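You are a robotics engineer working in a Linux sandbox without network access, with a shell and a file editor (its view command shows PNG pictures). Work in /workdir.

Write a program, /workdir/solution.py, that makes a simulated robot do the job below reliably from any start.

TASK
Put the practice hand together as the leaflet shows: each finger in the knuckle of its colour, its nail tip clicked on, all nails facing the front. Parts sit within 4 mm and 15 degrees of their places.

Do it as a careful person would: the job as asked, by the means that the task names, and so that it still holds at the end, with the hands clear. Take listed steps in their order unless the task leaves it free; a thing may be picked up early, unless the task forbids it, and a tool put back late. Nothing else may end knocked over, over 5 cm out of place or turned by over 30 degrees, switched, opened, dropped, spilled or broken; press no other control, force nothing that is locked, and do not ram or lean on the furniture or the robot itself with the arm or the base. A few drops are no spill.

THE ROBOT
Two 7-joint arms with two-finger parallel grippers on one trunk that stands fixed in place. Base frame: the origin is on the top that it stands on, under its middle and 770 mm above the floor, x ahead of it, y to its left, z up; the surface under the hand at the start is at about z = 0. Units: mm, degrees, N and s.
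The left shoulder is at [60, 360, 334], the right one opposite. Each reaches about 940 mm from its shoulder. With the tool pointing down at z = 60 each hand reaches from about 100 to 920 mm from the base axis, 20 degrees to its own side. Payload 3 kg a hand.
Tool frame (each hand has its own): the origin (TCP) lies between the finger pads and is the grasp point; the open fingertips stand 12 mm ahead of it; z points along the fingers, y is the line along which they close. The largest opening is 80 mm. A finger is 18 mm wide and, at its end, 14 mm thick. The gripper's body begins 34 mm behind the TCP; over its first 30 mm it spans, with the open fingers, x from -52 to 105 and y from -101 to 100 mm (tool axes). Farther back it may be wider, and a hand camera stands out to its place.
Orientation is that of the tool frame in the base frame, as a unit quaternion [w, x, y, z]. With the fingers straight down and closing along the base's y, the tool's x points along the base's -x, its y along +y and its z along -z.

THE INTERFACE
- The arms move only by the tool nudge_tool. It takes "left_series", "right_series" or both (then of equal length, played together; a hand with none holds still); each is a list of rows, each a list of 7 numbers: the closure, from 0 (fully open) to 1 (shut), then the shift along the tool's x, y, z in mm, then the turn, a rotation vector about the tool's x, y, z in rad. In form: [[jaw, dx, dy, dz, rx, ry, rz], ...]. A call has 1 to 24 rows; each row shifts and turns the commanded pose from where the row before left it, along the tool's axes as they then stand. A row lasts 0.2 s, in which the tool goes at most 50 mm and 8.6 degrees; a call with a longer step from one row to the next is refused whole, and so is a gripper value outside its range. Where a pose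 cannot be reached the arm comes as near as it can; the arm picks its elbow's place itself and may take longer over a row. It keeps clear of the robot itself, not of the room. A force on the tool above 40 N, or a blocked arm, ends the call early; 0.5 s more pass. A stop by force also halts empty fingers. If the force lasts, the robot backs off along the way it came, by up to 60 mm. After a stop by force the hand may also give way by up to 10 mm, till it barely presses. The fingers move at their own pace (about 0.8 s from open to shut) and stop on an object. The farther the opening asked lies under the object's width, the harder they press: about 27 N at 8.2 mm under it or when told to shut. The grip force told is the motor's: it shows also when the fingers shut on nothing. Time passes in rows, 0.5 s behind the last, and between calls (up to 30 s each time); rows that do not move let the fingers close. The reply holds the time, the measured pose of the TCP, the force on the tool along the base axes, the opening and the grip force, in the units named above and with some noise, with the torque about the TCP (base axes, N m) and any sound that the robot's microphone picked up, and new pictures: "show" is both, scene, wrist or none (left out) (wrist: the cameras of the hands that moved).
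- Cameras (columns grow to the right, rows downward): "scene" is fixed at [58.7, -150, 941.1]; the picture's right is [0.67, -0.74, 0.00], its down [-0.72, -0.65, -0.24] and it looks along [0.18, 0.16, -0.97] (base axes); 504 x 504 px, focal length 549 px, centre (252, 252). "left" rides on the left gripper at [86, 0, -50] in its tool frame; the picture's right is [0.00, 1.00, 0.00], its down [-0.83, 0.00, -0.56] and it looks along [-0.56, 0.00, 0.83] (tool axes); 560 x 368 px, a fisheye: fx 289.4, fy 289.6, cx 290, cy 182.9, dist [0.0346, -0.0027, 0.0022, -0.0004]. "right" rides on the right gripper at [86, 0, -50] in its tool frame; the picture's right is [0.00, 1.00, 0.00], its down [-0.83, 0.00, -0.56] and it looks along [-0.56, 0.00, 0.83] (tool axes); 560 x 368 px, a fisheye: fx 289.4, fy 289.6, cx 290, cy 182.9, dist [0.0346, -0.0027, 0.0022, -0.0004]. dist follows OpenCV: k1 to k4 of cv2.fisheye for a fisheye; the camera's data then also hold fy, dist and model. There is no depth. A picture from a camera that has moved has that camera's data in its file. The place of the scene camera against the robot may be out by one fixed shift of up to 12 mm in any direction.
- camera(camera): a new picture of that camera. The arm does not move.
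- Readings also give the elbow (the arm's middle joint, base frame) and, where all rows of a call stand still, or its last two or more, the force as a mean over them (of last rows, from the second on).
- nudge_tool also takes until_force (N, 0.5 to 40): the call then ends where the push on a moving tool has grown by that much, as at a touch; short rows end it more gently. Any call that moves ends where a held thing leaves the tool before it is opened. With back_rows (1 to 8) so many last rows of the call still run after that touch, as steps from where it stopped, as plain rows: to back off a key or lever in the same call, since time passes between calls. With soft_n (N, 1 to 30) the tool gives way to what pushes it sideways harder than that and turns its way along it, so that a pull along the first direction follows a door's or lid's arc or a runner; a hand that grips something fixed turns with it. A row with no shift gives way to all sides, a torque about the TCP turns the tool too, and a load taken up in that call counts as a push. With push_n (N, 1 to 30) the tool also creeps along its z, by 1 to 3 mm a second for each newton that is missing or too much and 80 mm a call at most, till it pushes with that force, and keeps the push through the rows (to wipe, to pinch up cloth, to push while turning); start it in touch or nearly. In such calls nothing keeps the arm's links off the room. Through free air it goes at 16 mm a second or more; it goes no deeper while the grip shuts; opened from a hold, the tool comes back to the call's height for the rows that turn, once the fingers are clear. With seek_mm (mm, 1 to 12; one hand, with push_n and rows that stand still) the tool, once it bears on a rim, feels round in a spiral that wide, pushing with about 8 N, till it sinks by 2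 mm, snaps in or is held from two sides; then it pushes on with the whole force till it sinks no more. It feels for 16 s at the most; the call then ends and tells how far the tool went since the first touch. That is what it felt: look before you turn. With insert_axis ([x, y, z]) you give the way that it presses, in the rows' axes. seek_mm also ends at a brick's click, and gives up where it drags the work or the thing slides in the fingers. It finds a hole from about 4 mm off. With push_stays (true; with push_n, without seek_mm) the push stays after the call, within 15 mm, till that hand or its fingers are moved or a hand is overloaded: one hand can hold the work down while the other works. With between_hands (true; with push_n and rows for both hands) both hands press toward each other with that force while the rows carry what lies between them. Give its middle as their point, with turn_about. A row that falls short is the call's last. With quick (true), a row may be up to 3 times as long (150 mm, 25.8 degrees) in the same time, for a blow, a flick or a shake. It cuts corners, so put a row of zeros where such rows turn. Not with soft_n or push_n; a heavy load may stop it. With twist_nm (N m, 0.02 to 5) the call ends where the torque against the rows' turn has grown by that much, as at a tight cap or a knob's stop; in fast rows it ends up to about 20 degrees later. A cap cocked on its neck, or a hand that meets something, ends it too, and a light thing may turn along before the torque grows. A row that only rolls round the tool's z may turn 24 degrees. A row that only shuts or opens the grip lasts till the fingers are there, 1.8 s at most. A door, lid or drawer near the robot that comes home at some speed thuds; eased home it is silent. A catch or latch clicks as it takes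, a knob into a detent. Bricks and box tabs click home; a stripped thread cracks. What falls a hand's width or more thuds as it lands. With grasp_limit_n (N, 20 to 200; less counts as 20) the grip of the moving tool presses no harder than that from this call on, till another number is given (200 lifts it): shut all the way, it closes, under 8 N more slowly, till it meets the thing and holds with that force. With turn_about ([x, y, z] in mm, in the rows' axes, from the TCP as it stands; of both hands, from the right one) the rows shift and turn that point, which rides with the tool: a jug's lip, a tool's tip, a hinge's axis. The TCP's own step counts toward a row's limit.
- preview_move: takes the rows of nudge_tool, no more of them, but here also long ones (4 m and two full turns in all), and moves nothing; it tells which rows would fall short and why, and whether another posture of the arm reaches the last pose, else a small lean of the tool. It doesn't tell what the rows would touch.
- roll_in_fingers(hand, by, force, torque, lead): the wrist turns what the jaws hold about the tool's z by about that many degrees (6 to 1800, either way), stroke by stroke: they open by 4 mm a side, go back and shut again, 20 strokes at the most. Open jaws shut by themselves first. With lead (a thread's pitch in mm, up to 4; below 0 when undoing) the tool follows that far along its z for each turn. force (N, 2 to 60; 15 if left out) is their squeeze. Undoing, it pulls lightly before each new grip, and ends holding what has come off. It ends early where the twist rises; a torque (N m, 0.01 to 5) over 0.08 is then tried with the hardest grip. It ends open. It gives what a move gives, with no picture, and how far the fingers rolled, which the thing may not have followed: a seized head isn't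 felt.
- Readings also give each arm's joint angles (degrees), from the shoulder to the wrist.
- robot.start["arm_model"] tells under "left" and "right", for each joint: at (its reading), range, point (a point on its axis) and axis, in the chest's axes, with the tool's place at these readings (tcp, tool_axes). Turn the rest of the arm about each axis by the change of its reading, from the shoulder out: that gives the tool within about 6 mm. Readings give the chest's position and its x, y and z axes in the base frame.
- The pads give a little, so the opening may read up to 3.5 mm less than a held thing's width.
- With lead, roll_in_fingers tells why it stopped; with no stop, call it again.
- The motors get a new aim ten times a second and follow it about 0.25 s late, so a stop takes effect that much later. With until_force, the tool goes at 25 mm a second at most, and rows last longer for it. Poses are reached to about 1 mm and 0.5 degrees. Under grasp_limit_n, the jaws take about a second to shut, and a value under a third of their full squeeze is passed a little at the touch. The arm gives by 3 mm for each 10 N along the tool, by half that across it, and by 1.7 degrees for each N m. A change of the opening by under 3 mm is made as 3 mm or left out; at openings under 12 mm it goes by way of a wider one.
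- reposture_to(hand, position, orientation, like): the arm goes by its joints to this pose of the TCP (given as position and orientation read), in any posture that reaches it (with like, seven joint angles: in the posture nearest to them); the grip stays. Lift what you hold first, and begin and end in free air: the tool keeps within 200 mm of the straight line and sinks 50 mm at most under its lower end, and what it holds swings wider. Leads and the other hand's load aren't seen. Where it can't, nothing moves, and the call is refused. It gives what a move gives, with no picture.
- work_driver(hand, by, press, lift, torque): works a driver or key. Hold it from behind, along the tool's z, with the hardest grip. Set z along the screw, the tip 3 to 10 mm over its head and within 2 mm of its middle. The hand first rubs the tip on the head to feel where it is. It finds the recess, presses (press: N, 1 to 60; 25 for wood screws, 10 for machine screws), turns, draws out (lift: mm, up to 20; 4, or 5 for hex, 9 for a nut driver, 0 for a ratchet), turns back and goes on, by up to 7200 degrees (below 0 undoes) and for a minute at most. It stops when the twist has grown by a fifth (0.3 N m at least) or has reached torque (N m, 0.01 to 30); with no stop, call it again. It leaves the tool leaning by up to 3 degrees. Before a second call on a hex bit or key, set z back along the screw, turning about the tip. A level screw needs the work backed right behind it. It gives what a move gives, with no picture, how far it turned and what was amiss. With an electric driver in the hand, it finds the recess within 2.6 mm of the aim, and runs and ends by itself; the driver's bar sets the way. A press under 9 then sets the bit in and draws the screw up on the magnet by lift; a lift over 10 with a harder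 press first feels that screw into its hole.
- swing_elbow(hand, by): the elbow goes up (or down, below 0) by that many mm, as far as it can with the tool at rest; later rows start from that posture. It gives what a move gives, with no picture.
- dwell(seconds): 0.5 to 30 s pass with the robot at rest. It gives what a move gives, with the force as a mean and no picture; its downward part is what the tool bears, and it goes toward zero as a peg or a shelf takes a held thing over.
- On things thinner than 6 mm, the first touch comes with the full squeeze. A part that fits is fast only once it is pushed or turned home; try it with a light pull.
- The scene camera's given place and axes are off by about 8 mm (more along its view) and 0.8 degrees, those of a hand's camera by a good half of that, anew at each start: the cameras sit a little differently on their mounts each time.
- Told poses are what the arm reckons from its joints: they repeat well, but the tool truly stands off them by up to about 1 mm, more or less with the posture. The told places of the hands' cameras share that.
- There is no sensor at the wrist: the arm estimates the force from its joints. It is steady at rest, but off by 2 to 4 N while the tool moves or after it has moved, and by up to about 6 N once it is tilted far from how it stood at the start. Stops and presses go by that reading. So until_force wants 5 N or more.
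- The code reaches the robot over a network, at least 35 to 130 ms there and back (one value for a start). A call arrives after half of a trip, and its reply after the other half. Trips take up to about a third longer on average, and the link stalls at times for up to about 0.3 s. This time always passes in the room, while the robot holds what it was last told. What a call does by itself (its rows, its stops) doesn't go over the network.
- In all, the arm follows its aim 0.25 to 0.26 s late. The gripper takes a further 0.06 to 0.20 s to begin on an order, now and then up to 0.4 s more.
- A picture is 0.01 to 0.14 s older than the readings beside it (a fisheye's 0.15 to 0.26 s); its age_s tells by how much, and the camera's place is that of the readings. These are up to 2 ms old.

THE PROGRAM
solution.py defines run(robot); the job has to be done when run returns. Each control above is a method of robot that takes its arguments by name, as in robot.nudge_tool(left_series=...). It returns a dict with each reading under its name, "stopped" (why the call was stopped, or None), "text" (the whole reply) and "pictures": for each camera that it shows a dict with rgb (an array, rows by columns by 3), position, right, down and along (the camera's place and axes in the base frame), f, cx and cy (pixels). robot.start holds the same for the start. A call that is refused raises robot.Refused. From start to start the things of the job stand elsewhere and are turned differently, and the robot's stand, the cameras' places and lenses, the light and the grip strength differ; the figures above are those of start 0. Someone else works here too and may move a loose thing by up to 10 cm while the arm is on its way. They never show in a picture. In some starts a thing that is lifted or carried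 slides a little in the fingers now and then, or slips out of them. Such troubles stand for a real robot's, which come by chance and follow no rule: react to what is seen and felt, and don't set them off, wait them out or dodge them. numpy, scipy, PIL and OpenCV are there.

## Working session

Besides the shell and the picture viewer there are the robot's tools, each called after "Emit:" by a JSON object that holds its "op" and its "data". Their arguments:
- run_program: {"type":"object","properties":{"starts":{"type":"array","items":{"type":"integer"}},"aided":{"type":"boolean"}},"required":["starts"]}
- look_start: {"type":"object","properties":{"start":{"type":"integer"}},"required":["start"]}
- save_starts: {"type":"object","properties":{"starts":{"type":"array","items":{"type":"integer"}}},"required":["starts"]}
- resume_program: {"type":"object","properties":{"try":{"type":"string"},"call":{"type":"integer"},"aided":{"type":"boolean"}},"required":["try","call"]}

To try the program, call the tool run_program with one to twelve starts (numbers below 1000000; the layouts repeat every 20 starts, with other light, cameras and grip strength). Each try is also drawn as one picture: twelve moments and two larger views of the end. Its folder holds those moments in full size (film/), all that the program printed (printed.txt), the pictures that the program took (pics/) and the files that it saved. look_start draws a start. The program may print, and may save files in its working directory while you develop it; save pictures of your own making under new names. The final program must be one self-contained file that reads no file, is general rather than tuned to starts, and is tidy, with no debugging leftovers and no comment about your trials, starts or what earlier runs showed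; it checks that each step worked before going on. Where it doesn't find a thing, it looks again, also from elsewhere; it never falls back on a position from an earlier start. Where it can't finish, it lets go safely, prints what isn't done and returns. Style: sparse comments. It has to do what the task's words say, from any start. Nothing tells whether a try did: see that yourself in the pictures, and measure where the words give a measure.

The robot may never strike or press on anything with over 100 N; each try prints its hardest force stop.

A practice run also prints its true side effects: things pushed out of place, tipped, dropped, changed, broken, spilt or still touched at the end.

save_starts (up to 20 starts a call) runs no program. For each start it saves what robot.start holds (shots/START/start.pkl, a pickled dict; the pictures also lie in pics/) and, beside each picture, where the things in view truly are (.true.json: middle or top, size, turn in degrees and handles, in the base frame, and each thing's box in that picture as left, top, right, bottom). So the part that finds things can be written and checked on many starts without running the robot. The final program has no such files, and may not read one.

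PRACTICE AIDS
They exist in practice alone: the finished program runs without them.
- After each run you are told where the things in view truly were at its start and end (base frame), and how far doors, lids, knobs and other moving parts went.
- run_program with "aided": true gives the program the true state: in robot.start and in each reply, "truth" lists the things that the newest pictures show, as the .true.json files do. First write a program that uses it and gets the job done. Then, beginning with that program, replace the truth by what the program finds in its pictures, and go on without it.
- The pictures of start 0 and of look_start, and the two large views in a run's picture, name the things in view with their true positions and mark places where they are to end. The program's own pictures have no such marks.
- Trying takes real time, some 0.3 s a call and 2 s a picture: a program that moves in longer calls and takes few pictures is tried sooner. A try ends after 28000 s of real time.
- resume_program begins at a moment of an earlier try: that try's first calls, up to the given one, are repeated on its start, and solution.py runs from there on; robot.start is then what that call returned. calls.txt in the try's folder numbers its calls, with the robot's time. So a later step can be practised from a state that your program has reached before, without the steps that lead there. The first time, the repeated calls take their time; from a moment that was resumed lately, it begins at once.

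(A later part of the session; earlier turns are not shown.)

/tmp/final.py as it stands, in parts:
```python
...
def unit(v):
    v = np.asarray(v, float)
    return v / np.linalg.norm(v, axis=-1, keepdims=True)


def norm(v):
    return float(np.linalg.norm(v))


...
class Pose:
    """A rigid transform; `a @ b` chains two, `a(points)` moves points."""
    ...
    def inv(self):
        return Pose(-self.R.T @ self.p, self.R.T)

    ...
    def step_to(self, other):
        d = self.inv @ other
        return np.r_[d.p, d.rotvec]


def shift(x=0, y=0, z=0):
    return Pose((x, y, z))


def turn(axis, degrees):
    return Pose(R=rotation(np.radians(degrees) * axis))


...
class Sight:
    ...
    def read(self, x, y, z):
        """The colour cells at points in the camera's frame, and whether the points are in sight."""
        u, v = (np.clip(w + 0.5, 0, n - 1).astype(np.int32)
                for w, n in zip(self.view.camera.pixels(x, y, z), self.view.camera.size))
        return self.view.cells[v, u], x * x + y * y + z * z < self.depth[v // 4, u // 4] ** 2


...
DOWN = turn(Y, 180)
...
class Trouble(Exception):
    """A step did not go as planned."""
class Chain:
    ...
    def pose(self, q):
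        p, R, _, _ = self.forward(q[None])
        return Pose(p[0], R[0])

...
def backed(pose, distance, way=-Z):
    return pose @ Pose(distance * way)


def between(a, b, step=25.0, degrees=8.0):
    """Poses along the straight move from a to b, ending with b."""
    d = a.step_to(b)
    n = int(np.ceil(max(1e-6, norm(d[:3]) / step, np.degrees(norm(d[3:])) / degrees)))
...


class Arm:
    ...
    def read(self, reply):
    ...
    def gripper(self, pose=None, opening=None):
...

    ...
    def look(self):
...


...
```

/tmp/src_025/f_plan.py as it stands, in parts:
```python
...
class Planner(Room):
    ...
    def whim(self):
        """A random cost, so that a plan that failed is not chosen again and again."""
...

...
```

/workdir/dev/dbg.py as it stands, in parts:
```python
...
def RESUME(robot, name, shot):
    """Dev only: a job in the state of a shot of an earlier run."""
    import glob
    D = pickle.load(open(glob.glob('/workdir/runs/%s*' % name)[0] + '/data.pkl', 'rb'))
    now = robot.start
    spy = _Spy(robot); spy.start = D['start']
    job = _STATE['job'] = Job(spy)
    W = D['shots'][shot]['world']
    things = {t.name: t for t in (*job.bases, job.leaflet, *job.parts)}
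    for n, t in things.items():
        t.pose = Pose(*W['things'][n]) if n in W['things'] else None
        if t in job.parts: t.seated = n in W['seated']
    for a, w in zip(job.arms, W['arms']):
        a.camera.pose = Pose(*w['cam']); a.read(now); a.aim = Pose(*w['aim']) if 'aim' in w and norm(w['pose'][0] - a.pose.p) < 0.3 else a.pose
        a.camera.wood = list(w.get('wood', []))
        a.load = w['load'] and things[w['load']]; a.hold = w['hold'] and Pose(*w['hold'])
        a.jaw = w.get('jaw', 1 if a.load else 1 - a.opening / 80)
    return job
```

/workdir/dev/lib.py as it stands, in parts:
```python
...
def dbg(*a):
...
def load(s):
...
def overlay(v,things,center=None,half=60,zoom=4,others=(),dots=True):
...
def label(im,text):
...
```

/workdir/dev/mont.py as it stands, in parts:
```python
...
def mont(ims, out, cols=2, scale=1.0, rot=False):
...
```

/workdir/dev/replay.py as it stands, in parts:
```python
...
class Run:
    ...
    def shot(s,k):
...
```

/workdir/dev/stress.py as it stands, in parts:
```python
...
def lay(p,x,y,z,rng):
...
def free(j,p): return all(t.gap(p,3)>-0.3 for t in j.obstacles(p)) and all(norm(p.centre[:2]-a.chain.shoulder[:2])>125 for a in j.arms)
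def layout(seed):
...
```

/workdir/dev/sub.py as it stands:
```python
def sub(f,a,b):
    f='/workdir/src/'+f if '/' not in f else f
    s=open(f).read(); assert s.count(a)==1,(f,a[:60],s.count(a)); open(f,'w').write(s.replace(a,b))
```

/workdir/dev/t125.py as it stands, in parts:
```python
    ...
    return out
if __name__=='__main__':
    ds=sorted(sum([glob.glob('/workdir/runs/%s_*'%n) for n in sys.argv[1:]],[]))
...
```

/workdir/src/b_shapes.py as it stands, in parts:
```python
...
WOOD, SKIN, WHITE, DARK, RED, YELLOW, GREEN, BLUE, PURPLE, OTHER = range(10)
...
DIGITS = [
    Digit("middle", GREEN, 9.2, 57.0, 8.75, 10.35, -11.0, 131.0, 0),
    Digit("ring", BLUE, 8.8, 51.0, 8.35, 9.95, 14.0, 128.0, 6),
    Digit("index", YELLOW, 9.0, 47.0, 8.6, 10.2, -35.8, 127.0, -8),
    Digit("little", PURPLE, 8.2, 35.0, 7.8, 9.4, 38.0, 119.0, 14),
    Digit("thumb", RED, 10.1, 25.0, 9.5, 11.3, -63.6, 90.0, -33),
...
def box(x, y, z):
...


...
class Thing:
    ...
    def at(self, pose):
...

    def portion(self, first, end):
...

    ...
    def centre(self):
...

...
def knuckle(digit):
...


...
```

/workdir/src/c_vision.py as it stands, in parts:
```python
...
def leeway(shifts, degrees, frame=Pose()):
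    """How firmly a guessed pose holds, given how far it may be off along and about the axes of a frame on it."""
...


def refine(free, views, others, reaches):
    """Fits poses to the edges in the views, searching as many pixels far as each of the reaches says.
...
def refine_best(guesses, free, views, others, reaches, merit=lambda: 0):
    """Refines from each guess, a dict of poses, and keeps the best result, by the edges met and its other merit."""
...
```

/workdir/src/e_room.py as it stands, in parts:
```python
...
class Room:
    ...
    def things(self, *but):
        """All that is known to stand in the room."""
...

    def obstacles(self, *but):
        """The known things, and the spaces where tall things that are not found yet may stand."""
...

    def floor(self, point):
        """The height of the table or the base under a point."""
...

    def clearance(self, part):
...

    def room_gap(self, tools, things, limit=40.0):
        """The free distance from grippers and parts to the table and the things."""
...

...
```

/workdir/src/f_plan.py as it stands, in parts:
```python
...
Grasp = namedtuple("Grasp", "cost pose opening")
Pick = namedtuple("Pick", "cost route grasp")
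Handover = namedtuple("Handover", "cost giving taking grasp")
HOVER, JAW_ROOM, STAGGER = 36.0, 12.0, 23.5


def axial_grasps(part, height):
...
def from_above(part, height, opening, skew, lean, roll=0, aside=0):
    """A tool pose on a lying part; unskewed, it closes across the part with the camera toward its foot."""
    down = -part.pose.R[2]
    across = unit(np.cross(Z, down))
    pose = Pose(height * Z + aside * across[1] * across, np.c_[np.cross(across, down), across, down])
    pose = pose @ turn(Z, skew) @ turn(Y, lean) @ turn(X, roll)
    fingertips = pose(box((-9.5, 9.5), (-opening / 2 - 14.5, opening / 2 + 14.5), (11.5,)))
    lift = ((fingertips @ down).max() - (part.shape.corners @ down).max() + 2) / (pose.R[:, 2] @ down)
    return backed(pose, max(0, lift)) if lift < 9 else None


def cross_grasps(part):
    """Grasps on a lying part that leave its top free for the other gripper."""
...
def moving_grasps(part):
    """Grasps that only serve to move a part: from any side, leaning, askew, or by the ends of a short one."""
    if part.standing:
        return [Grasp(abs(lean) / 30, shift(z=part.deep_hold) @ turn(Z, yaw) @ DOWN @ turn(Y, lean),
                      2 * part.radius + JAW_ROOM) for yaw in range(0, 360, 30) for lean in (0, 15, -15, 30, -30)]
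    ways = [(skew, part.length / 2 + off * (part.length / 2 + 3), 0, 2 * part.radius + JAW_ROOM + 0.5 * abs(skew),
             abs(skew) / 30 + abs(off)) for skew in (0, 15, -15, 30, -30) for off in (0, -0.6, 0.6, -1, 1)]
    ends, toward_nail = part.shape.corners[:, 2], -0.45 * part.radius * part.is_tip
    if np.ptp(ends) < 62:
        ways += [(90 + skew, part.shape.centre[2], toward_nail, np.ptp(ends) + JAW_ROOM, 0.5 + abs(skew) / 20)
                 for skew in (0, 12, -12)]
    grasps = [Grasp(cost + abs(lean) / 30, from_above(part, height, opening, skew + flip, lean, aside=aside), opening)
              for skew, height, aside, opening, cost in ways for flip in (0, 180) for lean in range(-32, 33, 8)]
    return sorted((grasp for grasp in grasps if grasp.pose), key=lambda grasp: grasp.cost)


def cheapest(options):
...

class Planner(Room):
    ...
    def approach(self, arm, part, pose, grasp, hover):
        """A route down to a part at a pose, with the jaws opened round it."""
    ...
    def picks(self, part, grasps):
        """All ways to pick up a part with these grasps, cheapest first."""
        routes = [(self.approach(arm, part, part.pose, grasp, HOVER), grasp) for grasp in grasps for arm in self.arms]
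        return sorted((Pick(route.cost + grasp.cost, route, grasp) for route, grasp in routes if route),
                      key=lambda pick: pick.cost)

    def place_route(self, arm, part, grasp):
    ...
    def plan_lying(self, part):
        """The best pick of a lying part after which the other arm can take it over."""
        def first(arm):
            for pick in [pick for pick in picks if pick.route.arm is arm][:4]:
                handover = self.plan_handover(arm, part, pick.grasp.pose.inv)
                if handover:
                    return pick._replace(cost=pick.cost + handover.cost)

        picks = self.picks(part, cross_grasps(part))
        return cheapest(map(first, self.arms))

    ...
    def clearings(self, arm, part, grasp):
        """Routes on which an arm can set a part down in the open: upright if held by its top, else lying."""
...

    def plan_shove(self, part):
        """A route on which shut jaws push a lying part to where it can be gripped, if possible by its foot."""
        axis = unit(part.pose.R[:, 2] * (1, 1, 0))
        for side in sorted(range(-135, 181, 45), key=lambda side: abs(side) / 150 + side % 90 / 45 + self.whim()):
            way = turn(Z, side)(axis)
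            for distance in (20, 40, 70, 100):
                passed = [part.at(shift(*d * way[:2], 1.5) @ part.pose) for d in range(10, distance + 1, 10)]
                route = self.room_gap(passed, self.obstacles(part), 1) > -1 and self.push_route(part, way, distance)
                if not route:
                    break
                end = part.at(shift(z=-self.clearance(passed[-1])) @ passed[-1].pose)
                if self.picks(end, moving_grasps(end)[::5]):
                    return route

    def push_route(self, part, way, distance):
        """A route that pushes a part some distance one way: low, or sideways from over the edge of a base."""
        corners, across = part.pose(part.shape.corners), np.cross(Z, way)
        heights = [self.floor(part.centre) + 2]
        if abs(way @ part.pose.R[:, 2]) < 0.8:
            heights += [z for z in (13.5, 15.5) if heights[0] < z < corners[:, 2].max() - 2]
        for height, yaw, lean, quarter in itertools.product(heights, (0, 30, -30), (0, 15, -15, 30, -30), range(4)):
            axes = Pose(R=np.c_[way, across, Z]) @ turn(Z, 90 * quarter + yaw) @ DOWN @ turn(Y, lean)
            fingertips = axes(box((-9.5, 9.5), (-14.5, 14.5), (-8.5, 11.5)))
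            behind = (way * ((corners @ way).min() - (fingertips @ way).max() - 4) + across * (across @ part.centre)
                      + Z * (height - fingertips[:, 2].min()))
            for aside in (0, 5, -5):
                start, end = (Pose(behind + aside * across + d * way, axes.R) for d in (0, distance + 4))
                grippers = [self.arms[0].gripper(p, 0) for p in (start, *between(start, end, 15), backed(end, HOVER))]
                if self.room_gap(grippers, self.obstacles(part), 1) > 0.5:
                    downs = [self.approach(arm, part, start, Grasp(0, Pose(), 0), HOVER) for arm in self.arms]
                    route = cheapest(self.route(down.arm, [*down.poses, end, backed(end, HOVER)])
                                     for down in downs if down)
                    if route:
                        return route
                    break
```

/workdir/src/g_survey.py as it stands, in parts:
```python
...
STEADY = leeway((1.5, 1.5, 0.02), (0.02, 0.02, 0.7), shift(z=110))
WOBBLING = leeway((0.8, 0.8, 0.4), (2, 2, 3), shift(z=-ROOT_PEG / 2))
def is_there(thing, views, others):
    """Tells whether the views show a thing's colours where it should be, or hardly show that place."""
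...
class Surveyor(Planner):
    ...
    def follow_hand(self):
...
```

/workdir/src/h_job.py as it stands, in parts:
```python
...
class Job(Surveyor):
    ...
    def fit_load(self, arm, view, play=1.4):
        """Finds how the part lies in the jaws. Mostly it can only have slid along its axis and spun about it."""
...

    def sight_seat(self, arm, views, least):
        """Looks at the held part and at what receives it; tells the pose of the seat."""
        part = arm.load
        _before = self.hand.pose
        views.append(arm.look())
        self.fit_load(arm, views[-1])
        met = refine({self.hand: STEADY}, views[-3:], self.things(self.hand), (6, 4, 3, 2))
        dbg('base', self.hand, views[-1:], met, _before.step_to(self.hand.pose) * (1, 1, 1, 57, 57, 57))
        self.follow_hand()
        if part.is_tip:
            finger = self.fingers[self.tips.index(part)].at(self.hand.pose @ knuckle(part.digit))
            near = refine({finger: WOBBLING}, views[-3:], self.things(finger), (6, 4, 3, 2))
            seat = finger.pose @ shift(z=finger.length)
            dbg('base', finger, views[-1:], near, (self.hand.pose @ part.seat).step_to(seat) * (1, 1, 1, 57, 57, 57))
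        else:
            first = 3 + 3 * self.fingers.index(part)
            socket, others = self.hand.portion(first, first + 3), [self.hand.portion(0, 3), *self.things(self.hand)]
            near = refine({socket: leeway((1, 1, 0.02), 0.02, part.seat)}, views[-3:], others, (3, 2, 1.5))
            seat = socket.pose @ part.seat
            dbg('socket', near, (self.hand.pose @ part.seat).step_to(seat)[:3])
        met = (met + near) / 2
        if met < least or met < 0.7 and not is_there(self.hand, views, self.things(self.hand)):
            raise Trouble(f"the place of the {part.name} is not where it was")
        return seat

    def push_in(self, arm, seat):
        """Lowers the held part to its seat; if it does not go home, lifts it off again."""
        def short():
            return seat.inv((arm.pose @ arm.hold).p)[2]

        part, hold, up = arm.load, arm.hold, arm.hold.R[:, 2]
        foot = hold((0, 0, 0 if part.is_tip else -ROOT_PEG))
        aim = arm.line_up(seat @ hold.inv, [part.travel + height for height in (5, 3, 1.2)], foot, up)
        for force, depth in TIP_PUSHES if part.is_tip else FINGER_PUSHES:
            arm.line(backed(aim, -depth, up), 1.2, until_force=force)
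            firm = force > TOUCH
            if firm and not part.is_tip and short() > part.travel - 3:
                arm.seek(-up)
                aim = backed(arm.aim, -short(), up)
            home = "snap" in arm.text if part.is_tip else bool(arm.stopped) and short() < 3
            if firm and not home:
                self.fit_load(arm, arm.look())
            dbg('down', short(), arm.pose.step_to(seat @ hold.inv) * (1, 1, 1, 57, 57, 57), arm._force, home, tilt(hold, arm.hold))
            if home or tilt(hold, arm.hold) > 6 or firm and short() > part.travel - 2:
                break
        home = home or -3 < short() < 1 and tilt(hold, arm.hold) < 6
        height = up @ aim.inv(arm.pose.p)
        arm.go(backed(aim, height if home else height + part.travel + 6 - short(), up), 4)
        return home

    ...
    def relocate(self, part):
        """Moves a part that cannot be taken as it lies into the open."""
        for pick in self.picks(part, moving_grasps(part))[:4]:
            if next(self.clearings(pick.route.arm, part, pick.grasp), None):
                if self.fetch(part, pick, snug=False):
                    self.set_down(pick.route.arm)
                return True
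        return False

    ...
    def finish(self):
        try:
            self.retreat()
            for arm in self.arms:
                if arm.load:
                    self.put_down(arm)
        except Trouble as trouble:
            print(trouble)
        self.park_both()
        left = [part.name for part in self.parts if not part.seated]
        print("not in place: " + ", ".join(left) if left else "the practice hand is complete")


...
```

```bash
cd /workdir/dev; grep -n "def overlay" -A16 lib.py; grep -n "def mont" -A8 lib.py; cat > t126.py <<'EOF'
from replay import *
ims=[]
for a in sys.argv[1:]:
    n,k=a.split(':'); k=int(k); r=Run(n); j=r.job
    _,views=r.shot(k-1); v=views[-1]; start=j.hand.pose
    c=(start@knuckle(v.arm.load.digit)).p
    for reaches in ((2,2,2),(6,4,3,2)):
        j.hand.pose=start; m=refine({j.hand:STEADY},[v],j.things(j.hand),reaches)
        ims.append(label(overlay(v,[j.hand],c,75,3.4,j.things(j.hand)),'%s %.2f %s'%(a,m,start.step_to(j.hand.pose)[:2].round(1))))
mont(ims,'/workdir/v/a.png',2)
EOF
python3 t126.py 045_start113:102 045_start116:42
```

```text
23:def overlay(v,things,center=None,half=60,zoom=4,others=(),dots=True):
24-    c=np.round(v.project(center)).astype(int) if center is not None else np.array([280,184])
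25-    hx,hy=(half,half) if center is not None else (280,184)
26-    M=np.array([[zoom,0,-zoom*(c[0]-hx)],[0,zoom,-zoom*(c[1]-hy)]],float)
27-    im=cv2.warpAffine(np.ascontiguousarray(v.rgb[...,::-1]),M,(int(2*hx*zoom),int(2*hy*zoom)),flags=cv2.INTER_CUBIC)
28-    for t in things:
29-        o=v.outline(t,[x for x in list(things)+list(others) if x is not t])
30-        if o:
31-            for u in o.pixels:
32-                x,y=np.round(M@np.r_[u,1]).astype(int); k=2 if zoom>2 else 1
33-                if 0<=x<im.shape[1]-1 and 0<=y<im.shape[0]-1: im[y:y+k,x:x+k]=(255,255,0)
34-    return im[::-1,::-1].copy()
35-def label(im,text):
36-    cv2.putText(im,text,(3,im.shape[0]-6),0,0.45,(255,255,255),1); return im
37-PAL=np.array([(0,110,170),(190,190,255),(255,255,255),(70,70,70),(0,0,255),(0,255,255),(0,255,0),(255,80,0),(255,0,200)],float)
38-def classes(v): return (np.moveaxis(chances()[:9,v.cells],0,-1)@PAL).astype(np.uint8)[::-1,::-1].copy()
```

View /workdir/v/a.png

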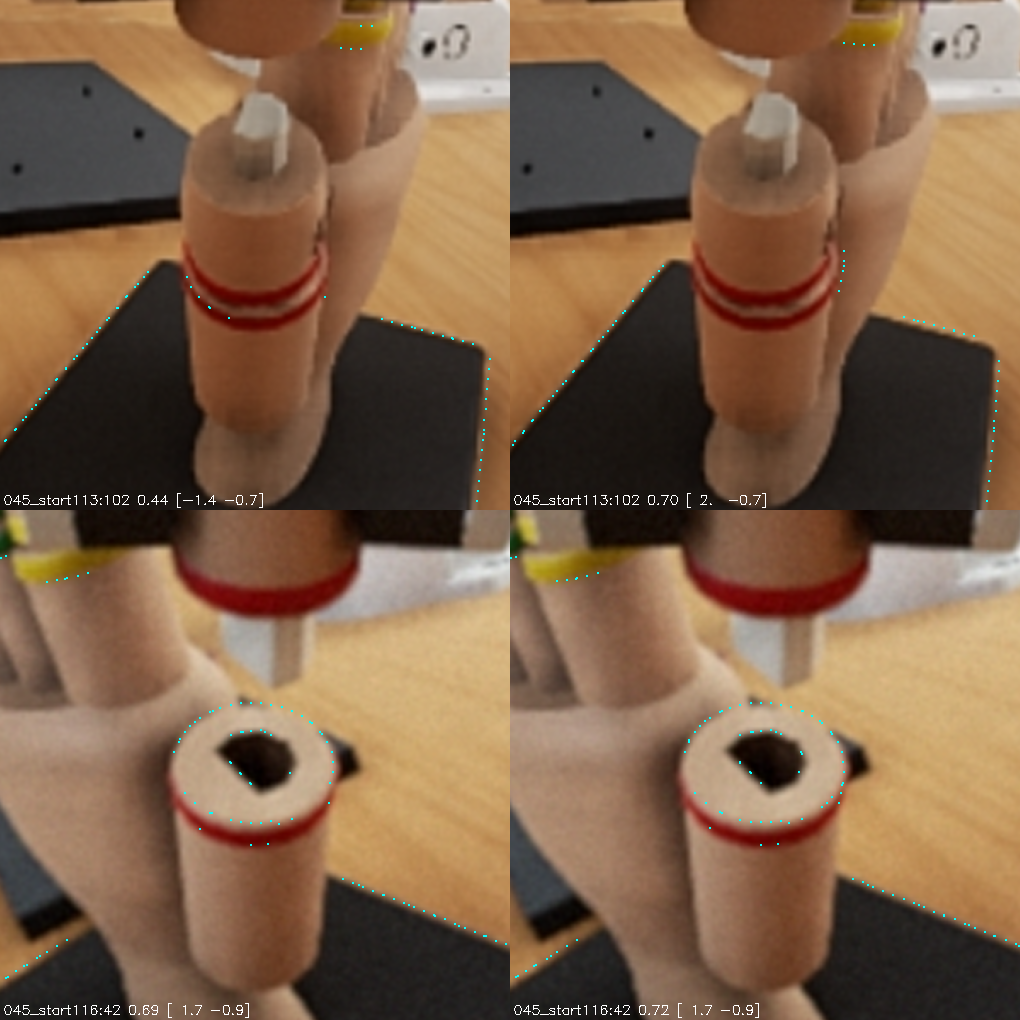

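```bash
cd /workdir/dev; cat > /tmp/p.py <<'EOF'
from sub import sub
s=open('/workdir/src/h_job.py').read()
a=s.index("    def sight_seat("); b=s.index("    def push_in(")
new='''    def sight_seat(self, arm, views, least):
        """Looks at the held part and at what receives it; tells the pose of the seat."""
        views.append(arm.look())
        self.fit_load(arm, views[-1])
        met, seat = self.fit_seat(arm.load, views[-3:])
        if met < least or met < 0.7 and not is_there(self.hand, views, self.things(self.hand)):
            raise Trouble(f"the place of the {arm.load.name} is not where it was")
        return seat

'''
s=s[:a]+new+s[b:]
open('/workdir/src/h_job.py','w').write(s)
s=open('/workdir/src/g_survey.py').read().rstrip('\n')+'''

    def fit_seat(self, part, views):
        """Fits the socket or finger that receives a part; tells the share of edges met and the pose of the seat."""
        known = self.hand.pose
        whole = refine({self.hand: STEADY}, views, self.things(self.hand), (6, 4, 3, 2))
        dbg('base', self.hand, views[-1:], whole, known.step_to(self.hand.pose) * (1, 1, 1, 57, 57, 57))
        places, number = (known, self.hand.pose), DIGITS.index(part.digit)
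        if part.is_tip:
            mate, mount = self.fingers[number].at(None), knuckle(part.digit)
            spread, others, reaches = WOBBLING, self.things(mate), (6, 4, 3, 2)
        else:
            mate, mount = self.hand.portion(3 + 3 * number, 6 + 3 * number), Pose()
            spread, reaches = leeway((1, 1, 0.02), 0.02, part.seat), (3, 2, 1.5)
            others = [self.hand.portion(0, 3), *self.things(self.hand)]
        near = refine_best([{mate: place @ mount} for place in places], {mate: spread}, views, others, reaches)
        found = mate.pose @ mount.inv
        root = knuckle(part.digit).p
        self.hand.pose = min(places, key=lambda place: norm(place(root) - found(root)))
        self.follow_hand()
        dbg('socket', near, self.hand.pose is known, (self.hand.pose @ part.seat).step_to(found @ part.seat) * (1, 1, 1, 57, 57, 57))
        return (whole + near) / 2, found @ part.seat
'''
open('/workdir/src/g_survey.py','w').write(s)
EOF
PYTHONPATH=. python3 /tmp/p.py; head -22 lib.py; cat > t127.py <<'EOF'
from replay import *
import multiprocessing as mp
def old(self,part,views):
    met = refine({self.hand: STEADY}, views[-3:], self.things(self.hand), (6, 4, 3, 2))
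    self.follow_hand()
    if part.is_tip:
        finger = self.fingers[self.tips.index(part)].at(self.hand.pose @ knuckle(part.digit))
        near = refine({finger: WOBBLING}, views[-3:], self.things(finger), (6, 4, 3, 2))
        seat = finger.pose @ shift(z=finger.length)
    else:
        first = 3 + 3 * self.fingers.index(part)
        socket, others = self.hand.portion(first, first + 3), [self.hand.portion(0, 3), *self.things(self.hand)]
        near = refine({socket: leeway((1, 1, 0.02), 0.02, part.seat)}, views[-3:], others, (3, 2, 1.5))
        seat = socket.pose @ part.seat
    return (met+near)/2,seat
def one(d):
    r=Run(d.split('/')[-1]); j=r.job; out=[]; hist=[]; chain=None
    for k,S in enumerate(r.shots):
        if S['tag'] in('fetch','fit','seated','trouble','survey'): hist=[]
        if S['tag']=='survey': chain=None
        if S['tag']!='base' or S['name']!='practice hand': continue
        _,views=r.shot(k-1); start=j.hand.pose
        v=views[-1]; hist=[v] if len(hist)>=3 else hist+[v]; part=v.arm.load
        m0,s0=old(j,part,hist); h0=j.hand.pose
        first=chain[0] if chain else start
        j.hand.pose=chain[1] if chain else start; j.follow_hand()
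        m1,s1=j.fit_seat(part,hist); chain=(first,j.hand.pose)
        out.append((d.split('/')[-1],k,part.name,len(hist),m0,m1,s0.step_to(s1)*(1,1,1,57,57,57),first.step_to(h0)[:2],first.step_to(j.hand.pose)[:2]))
    return out
if __name__=='__main__':
    ds=sorted(sum([glob.glob('/workdir/runs/%s*'%n) for n in sys.argv[1:]],[]))
    R=sum(mp.Pool(2).map(one,ds,1),[]); pickle.dump(R,open('/tmp/t127.pkl','wb'))
    print(len(R),np.mean([x[4:6] for x in R],0),'drift',np.percentile([norm(x[7]) for x in R],[50,90,100]),np.percentile([norm(x[8]) for x in R],[50,90,100]))
    for x in R:
        if norm(x[6][:2])>0.5 or abs(x[6][5])>3: print(*x[:4],np.round(x[4:6],2),x[6].round(1),x[7].round(1),x[8].round(1))
EOF
OMP_NUM_THREADS=1 timeout 575 python3 t127.py 046
```

```text
import pickle,glob,sys,time,os
os.environ['OMP_NUM_THREADS']='1'; os.environ['OPENBLAS_NUM_THREADS']='1'
sys.path.insert(0,'/workdir/dev')
from mont import mont
def dbg(*a):
    if os.environ.get("DBG") and a[0] in os.environ["DBG"].split(","): print("   ",*[x for x in a if not isinstance(x,(Thing,Room)) and not (isinstance(x,list) and x and isinstance(x[0],View))])
for f in sorted(glob.glob('/workdir/src/*.py')): exec(compile(open(f).read(),f,'exec'))
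np.set_printoptions(suppress=True,precision=2,linewidth=200)
class Rb: pass
def mkroom(D):
    r=Rb(); r.start=D['start']; return Room(r)
def mkview(room,l):
    arm=room.arms[l['side']=='right']; keep=arm.pose,arm.opening
    arm.pose=Pose(l['p'],l['R']); arm.opening=l['opening']
    v=View(l['pic'],arm); v.tag=l.get('tag'); v.side=l['side']; arm.pose,arm.opening=keep
    return v
def load(s):
    D=pickle.load(open(f'/workdir/ds/{s}.pkl','rb')); room=mkroom(D)
    return D,room,[mkview(room,l) for l in D['log']]
def ps(p): return '%s %s'%(p.p.round(2),np.degrees(p.rotvec).round(2))
def yaw_of(p): return np.degrees(np.arctan2(p.R[1,0],p.R[0,0]))
def wrap(a): return (a+180)%360-180
346 [0.76 0.77] drift [0.53 1.59 6.07] [0.42 1.42 3.64]
046_start124 44 thumb finger 3 [0.58 0.61] [-0.7 -0.1  1.   0.   0.   0. ] [ 1.  -0.4] [-0.8 -0.4]
046_start125 31 little finger 1 [0.52 0.77] [ 3.9 -0.1  0.7 -0.   0.   0.1] [-3.6  0.5] [-0.6  0. ]
046_start125 35 little finger 1 [0.52 0.78] [ 4.1 -0.3  1.  -0.  -0.   0. ] [-4.   0.8] [0. 0.]
046_start125 37 little finger 2 [0.47 0.75] [ 5.  -0.2  1.2 -0.  -0.   0.1] [-4.9  0.8] [-0.2  0.7]
046_start125 41 little finger 1 [0.54 0.79] [ 4.1 -0.2  0.9 -0.  -0.   0. ] [-3.9  0.7] [0. 0.]
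046_start125 43 little finger 2 [0.46 0.76] [ 5.3 -0.2  1.3 -0.  -0.   0.1] [-5.2  0.7] [-0.3  0.6]
046_start125 45 little finger 3 [0.47 0.73] [ 5.3 -0.2  1.2  0.  -0.  -0.2] [-5.3  0.7] [-0.3  0.6]
046_start125 48 little finger 1 [0.48 0.66] [ 5.3 -0.3  1.4  0.  -0.  -0.2] [-6.1  0.5] [-0.7  0.4]
046_start125 63 thumb finger 2 [0.67 0.71] [-0.7  0.3  0.8  0.1  0.   0.1] [1.3 0.3] [-0.3  0.1]
046_start125 65 thumb finger 3 [0.7  0.72] [-0.6  0.3  0.8  0.1  0.   0.1] [1.2 0.3] [-0.3  0.1]
046_start125 125 little nail tip 2 [0.59 0.65] [ 0.9 -0.2  0.5 -0.2 -1.4 -0.3] [-5.3  0.1] [-3.6  0.1]
046_start128 53 thumb finger 2 [0.64 0.68] [-0.8  0.1  1.  -0.1  0.  -0.1] [0.8 1.2] [-1.1  1. ]
046_start128 55 thumb finger 3 [0.66 0.68] [-0.8  0.2  1.  -0.1  0.  -0.2] [0.8 1.2] [-1.1  1. ]
046_start130 46 thumb finger 3 [0.7  0.73] [-0.5  0.3  0.7  0.  -0.   0. ] [-1.2  0.8] [-2.5  0.9]
046_start135 44 thumb finger 3 [0.71 0.72] [-0.4  0.3  0.6  0.2 -0.   0.3] [0.7 0. ] [-0.4  0.5]
```

```bash
cd /workdir/dev; cat > stress2.py <<'EOF'
from stress import *
import multiprocessing as mp
def scene(seed):
    j,_=layout(seed%100); rng=np.random.default_rng(1000+seed); U=rng.uniform
    k=rng.integers(10); order=j.fingers+[j.tips[i] for i in rng.permutation(5)]
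    for p in order[:k]: p.seated=True
    j.follow_hand(); p=order[k]
    while True:
        a=U(0,2*np.pi); x,y=j.hand.pose.p[:2]+U(30,150)*np.array([np.cos(a),np.sin(a)])
        lay(p,x,y,j.floor((x,y)),rng); where='free z%d'%j.floor((x,y))
        if rng.random()<0.6:
            b=j.bases[rng.choice(3,p=(0.6,0.2,0.2))]
            q=rng.integers(4); half=b.shape.pieces[0].corners.max(0)[:2][[q%2,1-q%2]]
            p.pose=b.pose@turn(Z,90*q)@shift(half[0]+p.radius+U(0.5,3),U(-1,1)*half[1],p.radius+0.5)@turn(Z,rng.choice([90,270])+rng.normal()*6)@turn(Y,90)@turn(Z,rng.choice([0,60,90,120,180,240,270,300]))@shift(z=-p.length/2)
            where='edge of '+b.name
        if free(j,p) and norm((p.centre-j.hand.pose.p)[:2])<170 and p.centre[0]>130: return j,p,where
def can_take(j,p):
    for g in moving_grasps(p):
        for arm in j.arms:
            if j.approach(arm,p,p.pose,g,HOVER) and next(j.clearings(arm,p,g),None): return g
def one(seed):
    j,p,where=scene(seed); t0=time.time(); notes=[]; at=j.hand.pose.inv(p.centre).round(); ax=(j.hand.pose.R.T@p.pose.R[:,2]).round(1)
    for _ in range(3):
        g=can_take(j,p)
        if g: notes.append('take %.1f'%g.cost); break
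        rt=j.plan_shove(p)
        if not rt: notes.append('STUCK'); break
        d=rt.poses[3].p-rt.poses[2].p; p.pose=shift(*(d-4*unit(d)))@p.pose; p.pose=shift(z=-j.clearance(p))@p.pose
        notes.append('shove %.0f z%.0f'%(norm(d)-4,rt.poses[2].p[2]))
    print(seed,p.name,where,at,ax,'%.0fs'%(time.time()-t0),notes,flush=True)
if __name__=='__main__':
    seeds=list(map(int,sys.argv[1].split(','))) if len(sys.argv)==2 else range(int(sys.argv[1]),int(sys.argv[2]))
    mp.Pool(2).map(one,seeds,1)
EOF
timeout 570 python3 stress2.py 0 200 > /tmp/s2.txt; wc -l < /tmp/s2.txt; grep -c shove /tmp/s2.txt; grep STUCK /tmp/s2.txt
```

```text
200
33
4 ring nail tip edge of practice hand [48. 66.  9.] [1.  0.1 0. ] 5s ['STUCK']
7 middle finger edge of practice hand [87. -5. 10.] [-0.1  1.   0. ] 4s ['STUCK']
18 index nail tip edge of finger block [-130.    8.    9.] [-0.1 -1.   0. ] 3s ['STUCK']
19 little finger edge of practice hand [ -2. -65.   9.] [-1.   0.1  0. ] 4s ['STUCK']
26 ring nail tip edge of practice hand [ -7. -64.   9.] [1. 0. 0.] 4s ['STUCK']
31 middle nail tip free z14 [-59.  -3.  23.] [-1.  -0.2  0. ] 3s ['STUCK']
30 little finger edge of practice hand [-84. -23.   9.] [-0.1 -1.   0. ] 4s ['STUCK']
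33 ring nail tip edge of practice hand [-17.  65.   9.] [-1.  -0.1  0. ] 6s ['STUCK']
40 little finger edge of practice hand [-12. -65.   9.] [-1.  0.  0.] 5s ['STUCK']
45 index nail tip edge of practice hand [-85. -20.   9.] [-0.  1.  0.] 6s ['STUCK']
46 middle finger edge of practice hand [-34. -67.  10.] [-1.   0.1  0. ] 6s ['STUCK']
55 thumb finger edge of practice hand [-34.  65.  11.] [-1.  0.  0.] 8s ['STUCK']
61 little nail tip edge of practice hand [-50.  65.   8.] [-1. -0.  0.] 4s ['STUCK']
64 little nail tip edge of practice hand [-61.  64.   9.] [-1.  -0.1  0. ] 3s ['STUCK']
65 little nail tip free z14 [-62.  21.  23.] [ 1.  -0.2  0. ] 4s ['STUCK']
69 little nail tip edge of practice hand [ 37. -64.   9.] [1. 0. 0.] 5s ['STUCK']
72 thumb nail tip edge of practice hand [-84. -23.  10.] [0.2 1.  0. ] 4s ['STUCK']
74 ring nail tip edge of practice hand [-84.   5.   9.] [0.1 1.  0. ] 4s ['STUCK']
78 little nail tip edge of practice hand [84.  5.  8.] [-0.1  1.   0. ] 3s ['STUCK']
83 little nail tip edge of practice hand [-10. -64.   8.] [-1.   0.1  0. ] 4s ['STUCK']
82 index nail tip edge of practice hand [-74.  65.   9.] [-1.  -0.1  0. ] 5s ['STUCK']
85 middle nail tip free z0 [-99. -26.  10.] [0.4 0.9 0. ] 8s ['STUCK']
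91 little nail tip edge of practice hand [ 14. -64.   9.] [1.  0.1 0. ] 4s ['STUCK']
99 index finger edge of practice hand [-87.   7.  10.] [0. 1. 0.] 6s ['STUCK']
102 little finger edge of practice hand [15. 65.  9.] [1. 0. 0.] 4s ['STUCK']
104 ring nail tip edge of practice hand [-41.  64.   9.] [-1.  0.  0.] 5s ['STUCK']
94 thumb nail tip free z0 [ 3. 97. 10.] [ 1.  -0.2  0. ] 30s ['STUCK']
111 index nail tip edge of practice hand [-86. -13.   9.] [-0.1 -1.   0. ] 5s ['STUCK']
120 ring nail tip free z14 [35. 13. 23.] [ 0.6 -0.8  0. ] 3s ['STUCK']
128 thumb nail tip edge of practice hand [  6. -66.  10.] [ 1.  -0.1  0. ] 10s ['STUCK']
144 thumb finger edge of practice hand [-70. -66.  11.] [-1.  -0.1  0. ] 10s ['STUCK']
149 ring nail tip edge of practice hand [-36. -64.   9.] [1.  0.1 0. ] 4s ['STUCK']
152 thumb nail tip edge of practice hand [-85. -11.  10.] [ 0.1 -1.   0. ] 5s ['STUCK']
151 ring nail tip free z14 [-28.  56.  23.] [-0.8  0.5  0. ] 9s ['STUCK']
154 ring finger edge of practice hand [  1. -64.   9.] [1. 0. 0.] 5s ['STUCK']
158 middle nail tip free z14 [ -9. -37.  24.] [0.8 0.6 0. ] 4s ['STUCK']
161 little finger edge of practice hand [-84.  50.   9.] [0.2 1.  0. ] 8s ['STUCK']
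165 little nail tip edge of practice hand [ -2. -66.   8.] [-1.  -0.1  0. ] 4s ['STUCK']
164 index finger edge of practice hand [ 4. 66. 10.] [ 1. -0.  0.] 7s ['STUCK']
170 middle nail tip edge of practice hand [-85.  -8.   9.] [-0.1 -1.   0. ] 4s ['STUCK']
172 ring nail tip edge of practice hand [-85.  12.   9.] [0.1 1.  0. ] 4s ['STUCK']
175 index nail tip edge of practice hand [-84. -13.   9.] [ 0. -1.  0.] 5s ['STUCK']
177 ring nail tip edge of practice hand [-85.  29.   9.] [-0. -1.  0.] 4s ['STUCK']
181 index nail tip edge of practice hand [-87.  -7.   9.] [-0.2 -1.   0. ] 5s ['STUCK']
185 ring nail tip edge of practice hand [84. -2.  9.] [-0. -1.  0.] 4s ['STUCK']
186 little nail tip edge of practice hand [-85.  44.   8.] [-0.1 -1.   0. ] 4s ['STUCK']
194 little nail tip edge of practice hand [86. 17.  8.] [0.1 1.  0. ] 4s ['STUCK']
190 thumb nail tip edge of practice hand [ 61. -66.  10.] [ 1. -0.  0.] 7s ['STUCK']
196 middle nail tip edge of practice hand [85. 11. 10.] [-0.1 -1.   0. ] 6s ['STUCK']
```

```bash
cd /workdir/dev; cat > /tmp/p.py <<'EOF'
from sub import sub
sub('f_plan.py', """    if np.ptp(ends) < 62:
        ways += [(90 + skew, part.shape.centre[2], toward_nail, np.ptp(ends) + JAW_ROOM, 0.5 + abs(skew) / 20)
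                 for skew in (0, 12, -12)]
""", """    if np.ptp(ends) < 74:
        ways += [(90 + skew, part.shape.centre[2], aside, min(80, np.ptp(ends) + JAW_ROOM),
                  0.5 + abs(skew) / 20 + abs(aside - toward_nail) / 5) for skew in (0, 12, -12) for aside in (0, 4, -4)]
""")
sub('f_plan.py', "    ends, toward_nail = part.shape.corners[:, 2], -0.45 * part.radius * part.is_tip",
 "    ends, toward_nail = part.shape.corners[:, 2], -4 * part.is_tip")
sub('f_plan.py', "aside * across[1] * across", "aside * across[1] * across")
s=open('/workdir/src/f_plan.py').read()
a=s.index("    def plan_shove(")
s=s[:a]+'''    def plan_shove(self, part):
        """A route on which shut jaws push a lying part to where it can be gripped, or else away from the hand."""
        axis, fallbacks = unit(part.pose.R[:, 2] * (1, 1, 0)), []
        for side in sorted(range(-135, 181, 45), key=lambda side: abs(side) / 150 + side % 90 / 45 + self.whim()):
            way = turn(Z, side)(axis)
            for distance in (20, 40, 70, 100, 130):
                passed = [part.at(shift(*d * way[:2], 1.5) @ part.pose) for d in range(10, distance + 1, 10)]
                route = self.room_gap(passed, self.obstacles(part), 1) > -1 and self.push_route(part, way, distance)
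                if not route:
                    break
                end = part.at(shift(z=-self.clearance(passed[-1])) @ passed[-1].pose)
                if next(self.picks(end, moving_grasps(end)), None):
                    return route
                fallbacks.append((self.whim() - norm(end.centre - self.hand.pose.p) / 20, route))
        return fallbacks and cheapest(fallbacks)[1]

    def push_route(self, part, way, distance):
        """A route that pushes a part some distance one way: low, or sideways from over the edge of a base."""
        corners, across = part.pose(part.shape.corners), np.cross(Z, way)
        heights = [self.floor(part.centre) + 2]
        if abs(way @ part.pose.R[:, 2]) < 0.8:
            heights += [z for z in (13.5, 15.5) if heights[0] < z < corners[:, 2].max() - 2]
        for height, yaw, lean, quarter in itertools.product(heights, (0, 30, -30), PUSH_LEANS, range(4)):
            axes = Pose(R=np.c_[way, across, Z]) @ turn(Z, 90 * quarter + yaw) @ DOWN @ turn(Y, lean)
            fingertips = axes(box((-9.5, 9.5), (-14.5, 14.5), (-8.5, 11.5)))
            behind = (way * ((corners @ way).min() - (fingertips @ way).max() - 4)
                      + across * (across @ (part.centre - axes(11.5 * Z))) + Z * (height - fingertips[:, 2].min()))
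            for aside in (0, 4, -4, 8, -8):
                start, end = (Pose(behind + aside * across + d * way, axes.R) for d in (0, distance + 4))
                grippers = [self.arms[0].gripper(p, 0) for p in (start, *between(start, end, 15), backed(end, HOVER))]
                if self.room_gap(grippers, self.obstacles(part), 1) > 0.5:
                    downs = [self.approach(arm, part, start, Grasp(0, Pose(), 0), HOVER) for arm in self.arms]
                    route = cheapest(self.route(down.arm, [*down.poses, end, backed(end, HOVER)])
                                     for down in downs if down)
                    if route:
                        return route
                    break
'''
open('/workdir/src/f_plan.py','w').write(s)
sub('f_plan.py', "HOVER, JAW_ROOM, STAGGER = 36.0, 12.0, 23.5\n", "HOVER, JAW_ROOM, STAGGER = 36.0, 12.0, 23.5\nPUSH_LEANS = (0, 15, -15, 30, -30, 45, -45)\n")
sub('f_plan.py', '''        """All ways to pick up a part with these grasps, cheapest first."""
        routes = [(self.approach(arm, part, part.pose, grasp, HOVER), grasp) for grasp in grasps for arm in self.arms]
        return sorted((Pick(route.cost + grasp.cost, route, grasp) for route, grasp in routes if route),
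                      key=lambda pick: pick.cost)
''','''        """Yields the ways to pick up a part with these grasps, cheapest first."""
        found = []
        for grasp in sorted(grasps, key=lambda grasp: grasp.cost):
            while found and found[0].cost < grasp.cost + 1:
                yield found.pop(0)
            routes = [self.approach(arm, part, part.pose, grasp, HOVER) for arm in self.arms]
            found += [Pick(route.cost + grasp.cost, route, grasp) for route in routes if route]
            found.sort(key=lambda pick: pick.cost)
        yield from found
''')
sub('f_plan.py', "picks = self.picks(part, cross_grasps(part))", "picks = list(self.picks(part, cross_grasps(part)))")
sub('h_job.py', "for pick in self.picks(part, moving_grasps(part))[:4]:", "for pick in itertools.islice(self.picks(part, moving_grasps(part)), 8):")
EOF
PYTHONPATH=. python3 /tmp/p.py; grep -n "def from_above" -A10 ../src/f_plan.py; S=$(grep STUCK /tmp/s2.txt | cut -d' ' -f1 | tr '\n' ',' | sed 's/,$//'); echo $S > /tmp/stuck1; timeout 570 python3 stress2.py $S > /tmp/s3.txt; cat /tmp/s3.txt
```

```text
26:def from_above(part, height, opening, skew, lean, roll=0, aside=0):
27-    """A tool pose on a lying part; unskewed, it closes across the part with the camera toward its foot."""
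28-    down = -part.pose.R[2]
29-    across = unit(np.cross(Z, down))
30-    pose = Pose(height * Z + aside * across[1] * across, np.c_[np.cross(across, down), across, down])
31-    pose = pose @ turn(Z, skew) @ turn(Y, lean) @ turn(X, roll)
32-    fingertips = pose(box((-9.5, 9.5), (-opening / 2 - 14.5, opening / 2 + 14.5), (11.5,)))
33-    lift = ((fingertips @ down).max() - (part.shape.corners @ down).max() + 2) / (pose.R[:, 2] @ down)
34-    return backed(pose, max(0, lift)) if lift < 9 else None
35-
36-
4 ring nail tip edge of practice hand [48. 66.  9.] [1.  0.1 0. ] 1s ['take 1.3']
18 index nail tip edge of finger block [-130.    8.    9.] [-0.1 -1.   0. ] 11s ['shove 20 z17', 'shove 40 z16', 'take 1.9']
7 middle finger edge of practice hand [87. -5. 10.] [-0.1  1.   0. ] 16s ['shove 20 z30', 'shove 20 z16', 'STUCK']
19 little finger edge of practice hand [ -2. -65.   9.] [-1.   0.1  0. ] 18s ['shove 20 z17', 'STUCK']
31 middle nail tip free z14 [-59.  -3.  23.] [-1.  -0.2  0. ] 6s ['STUCK']
30 little finger edge of practice hand [-84. -23.   9.] [-0.1 -1.   0. ] 5s ['shove 20 z17', 'take 1.8']
33 ring nail tip edge of practice hand [-17.  65.   9.] [-1.  -0.1  0. ] 8s ['shove 70 z17', 'take 1.1']
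26 ring nail tip edge of practice hand [ -7. -64.   9.] [1. 0. 0.] 34s ['shove 20 z17', 'take 2.9']
40 little finger edge of practice hand [-12. -65.   9.] [-1.  0.  0.] 6s ['shove 40 z17', 'take 1.9']
46 middle finger edge of practice hand [-34. -67.  10.] [-1.   0.1  0. ] 7s ['shove 40 z30', 'take 1.5']
45 index nail tip edge of practice hand [-85. -20.   9.] [-0.  1.  0.] 18s ['shove 100 z30', 'take 0.3']
55 thumb finger edge of practice hand [-34.  65.  11.] [-1.  0.  0.] 8s ['shove 40 z17', 'take 1.1']
61 little nail tip edge of practice hand [-50.  65.   8.] [-1. -0.  0.] 8s ['STUCK']
64 little nail tip edge of practice hand [-61.  64.   9.] [-1.  -0.1  0. ] 12s ['shove 20 z17', 'STUCK']
69 little nail tip edge of practice hand [ 37. -64.   9.] [1. 0. 0.] 3s ['shove 20 z17', 'take 1.0']
72 thumb nail tip edge of practice hand [-84. -23.  10.] [0.2 1.  0. ] 6s ['shove 20 z30', 'take 1.3']
65 little nail tip free z14 [-62.  21.  23.] [ 1.  -0.2  0. ] 17s ['shove 20 z31', 'STUCK']
74 ring nail tip edge of practice hand [-84.   5.   9.] [0.1 1.  0. ] 8s ['shove 20 z30', 'take 1.9']
78 little nail tip edge of practice hand [84.  5.  8.] [-0.1  1.   0. ] 6s ['shove 40 z17', 'take 1.9']
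83 little nail tip edge of practice hand [-10. -64.   8.] [-1.   0.1  0. ] 13s ['shove 40 z17', 'take 1.0']
85 middle nail tip free z0 [-99. -26.  10.] [0.4 0.9 0. ] 15s ['STUCK']
82 index nail tip edge of practice hand [-74.  65.   9.] [-1.  -0.1  0. ] 31s ['shove 20 z28', 'shove 20 z28', 'STUCK']
91 little nail tip edge of practice hand [ 14. -64.   9.] [1.  0.1 0. ] 6s ['shove 70 z17', 'take 1.5']
99 index finger edge of practice hand [-87.   7.  10.] [0. 1. 0.] 6s ['shove 20 z17', 'take 2.5']
104 ring nail tip edge of practice hand [-41.  64.   9.] [-1.  0.  0.] 5s ['shove 20 z17', 'take 1.3']
102 little finger edge of practice hand [15. 65.  9.] [1. 0. 0.] 18s ['shove 20 z17', 'STUCK']
111 index nail tip edge of practice hand [-86. -13.   9.] [-0.1 -1.   0. ] 134s ['shove 40 z30', 'shove 40 z28', 'shove 20 z17']
120 ring nail tip free z14 [35. 13. 23.] [ 0.6 -0.8  0. ] 14s ['shove 20 z31', 'STUCK']
128 thumb nail tip edge of practice hand [  6. -66.  10.] [ 1.  -0.1  0. ] 2s ['take 3.2']
94 thumb nail tip free z0 [ 3. 97. 10.] [ 1.  -0.2  0. ] 170s ['shove 20 z17', 'shove 20 z17', 'STUCK']
149 ring nail tip edge of practice hand [-36. -64.   9.] [1.  0.1 0. ] 69s ['shove 40 z17', 'shove 20 z17', 'STUCK']
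152 thumb nail tip edge of practice hand [-85. -11.  10.] [ 0.1 -1.   0. ] 26s ['shove 40 z30', 'take 2.2']
151 ring nail tip free z14 [-28.  56.  23.] [-0.8  0.5  0. ] 12s ['shove 20 z28', 'take 1.8']
154 ring finger edge of practice hand [  1. -64.   9.] [1. 0. 0.] 1s ['take 2.1']
158 middle nail tip free z14 [ -9. -37.  24.] [0.8 0.6 0. ] 16s ['shove 20 z31', 'STUCK']
144 thumb finger edge of practice hand [-70. -66.  11.] [-1.  -0.1  0. ] 167s ['shove 40 z17', 'shove 20 z17', 'shove 20 z17']
165 little nail tip edge of practice hand [ -2. -66.   8.] [-1.  -0.1  0. ] 22s ['shove 40 z17', 'STUCK']
164 index finger edge of practice hand [ 4. 66. 10.] [ 1. -0.  0.] 1s ['take 2.1']
170 middle nail tip edge of practice hand [-85.  -8.   9.] [-0.1 -1.   0. ] 3s ['shove 20 z17', 'take 1.3']
172 ring nail tip edge of practice hand [-85.  12.   9.] [0.1 1.  0. ] 8s ['shove 40 z17', 'take 2.8']
175 index nail tip edge of practice hand [-84. -13.   9.] [ 0. -1.  0.] 13s ['shove 40 z30', 'take 1.3']
177 ring nail tip edge of practice hand [-85.  29.   9.] [-0. -1.  0.] 17s ['shove 40 z28', 'shove 40 z17', 'take 1.3']
181 index nail tip edge of practice hand [-87.  -7.   9.] [-0.2 -1.   0. ] 8s ['STUCK']
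185 ring nail tip edge of practice hand [84. -2.  9.] [-0. -1.  0.] 0s ['take 1.3']
186 little nail tip edge of practice hand [-85.  44.   8.] [-0.1 -1.   0. ] 7s ['shove 20 z17', 'take 0.5']
194 little nail tip edge of practice hand [86. 17.  8.] [0.1 1.  0. ] 19s ['shove 40 z28', 'shove 40 z16', 'STUCK']
```

```bash
cd /workdir/dev; cat > /tmp/p.py <<'EOF'
from sub import sub
sub('f_plan.py', "aside * across[1] * across", "aside * across")
sub('f_plan.py', "toward_nail = part.shape.corners[:, 2], -4 * part.is_tip", "toward_nail = part.shape.corners[:, 2], 4 * part.pose.R[2, 0] * part.is_tip")
EOF
PYTHONPATH=. python3 /tmp/p.py; cat > t128.py <<'EOF'
from stress2 import *
def top(j,p,extra=(),S=0.62):
    im=np.full((int(520*S),int(620*S),3),235,np.uint8); c=j.hand.pose.p
    def px(P): return np.c_[(310-P[:,1])*S,(600-P[:,0])*S].round().astype(np.int32)
    for t in [j.block,j.board,j.leaflet,j.hand,*j.parts,*extra]:
        if t.pose is None: continue
        for pc in t.shape.pieces:
            col=(0,0,255) if t is p else (0,160,0) if t in extra else {DARK:(90,90,90),OTHER:(200,200,200)}.get(pc.label,(120,160,220))
            h=cv2.convexHull(px(t.pose(pc.corners)))
            cv2.polylines(im,[h],True,col) if t in extra else cv2.fillConvexPoly(im,h,col)
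    return im
if __name__=='__main__':
    ims=[]
    for s in map(int,sys.argv[1].split(',')):
        j,p,w=scene(s); im=top(j,p); cv2.putText(im,'%d %s'%(s,p.name),(3,14),0,0.45,(0,0,0)); ims.append(im)
    mont(ims,'/workdir/v/a.png',4)
EOF
python3 t128.py 7,19,61,64,85,82,102,94,149,144,165,181,194,158,120,111
```

```text
(no output)
```

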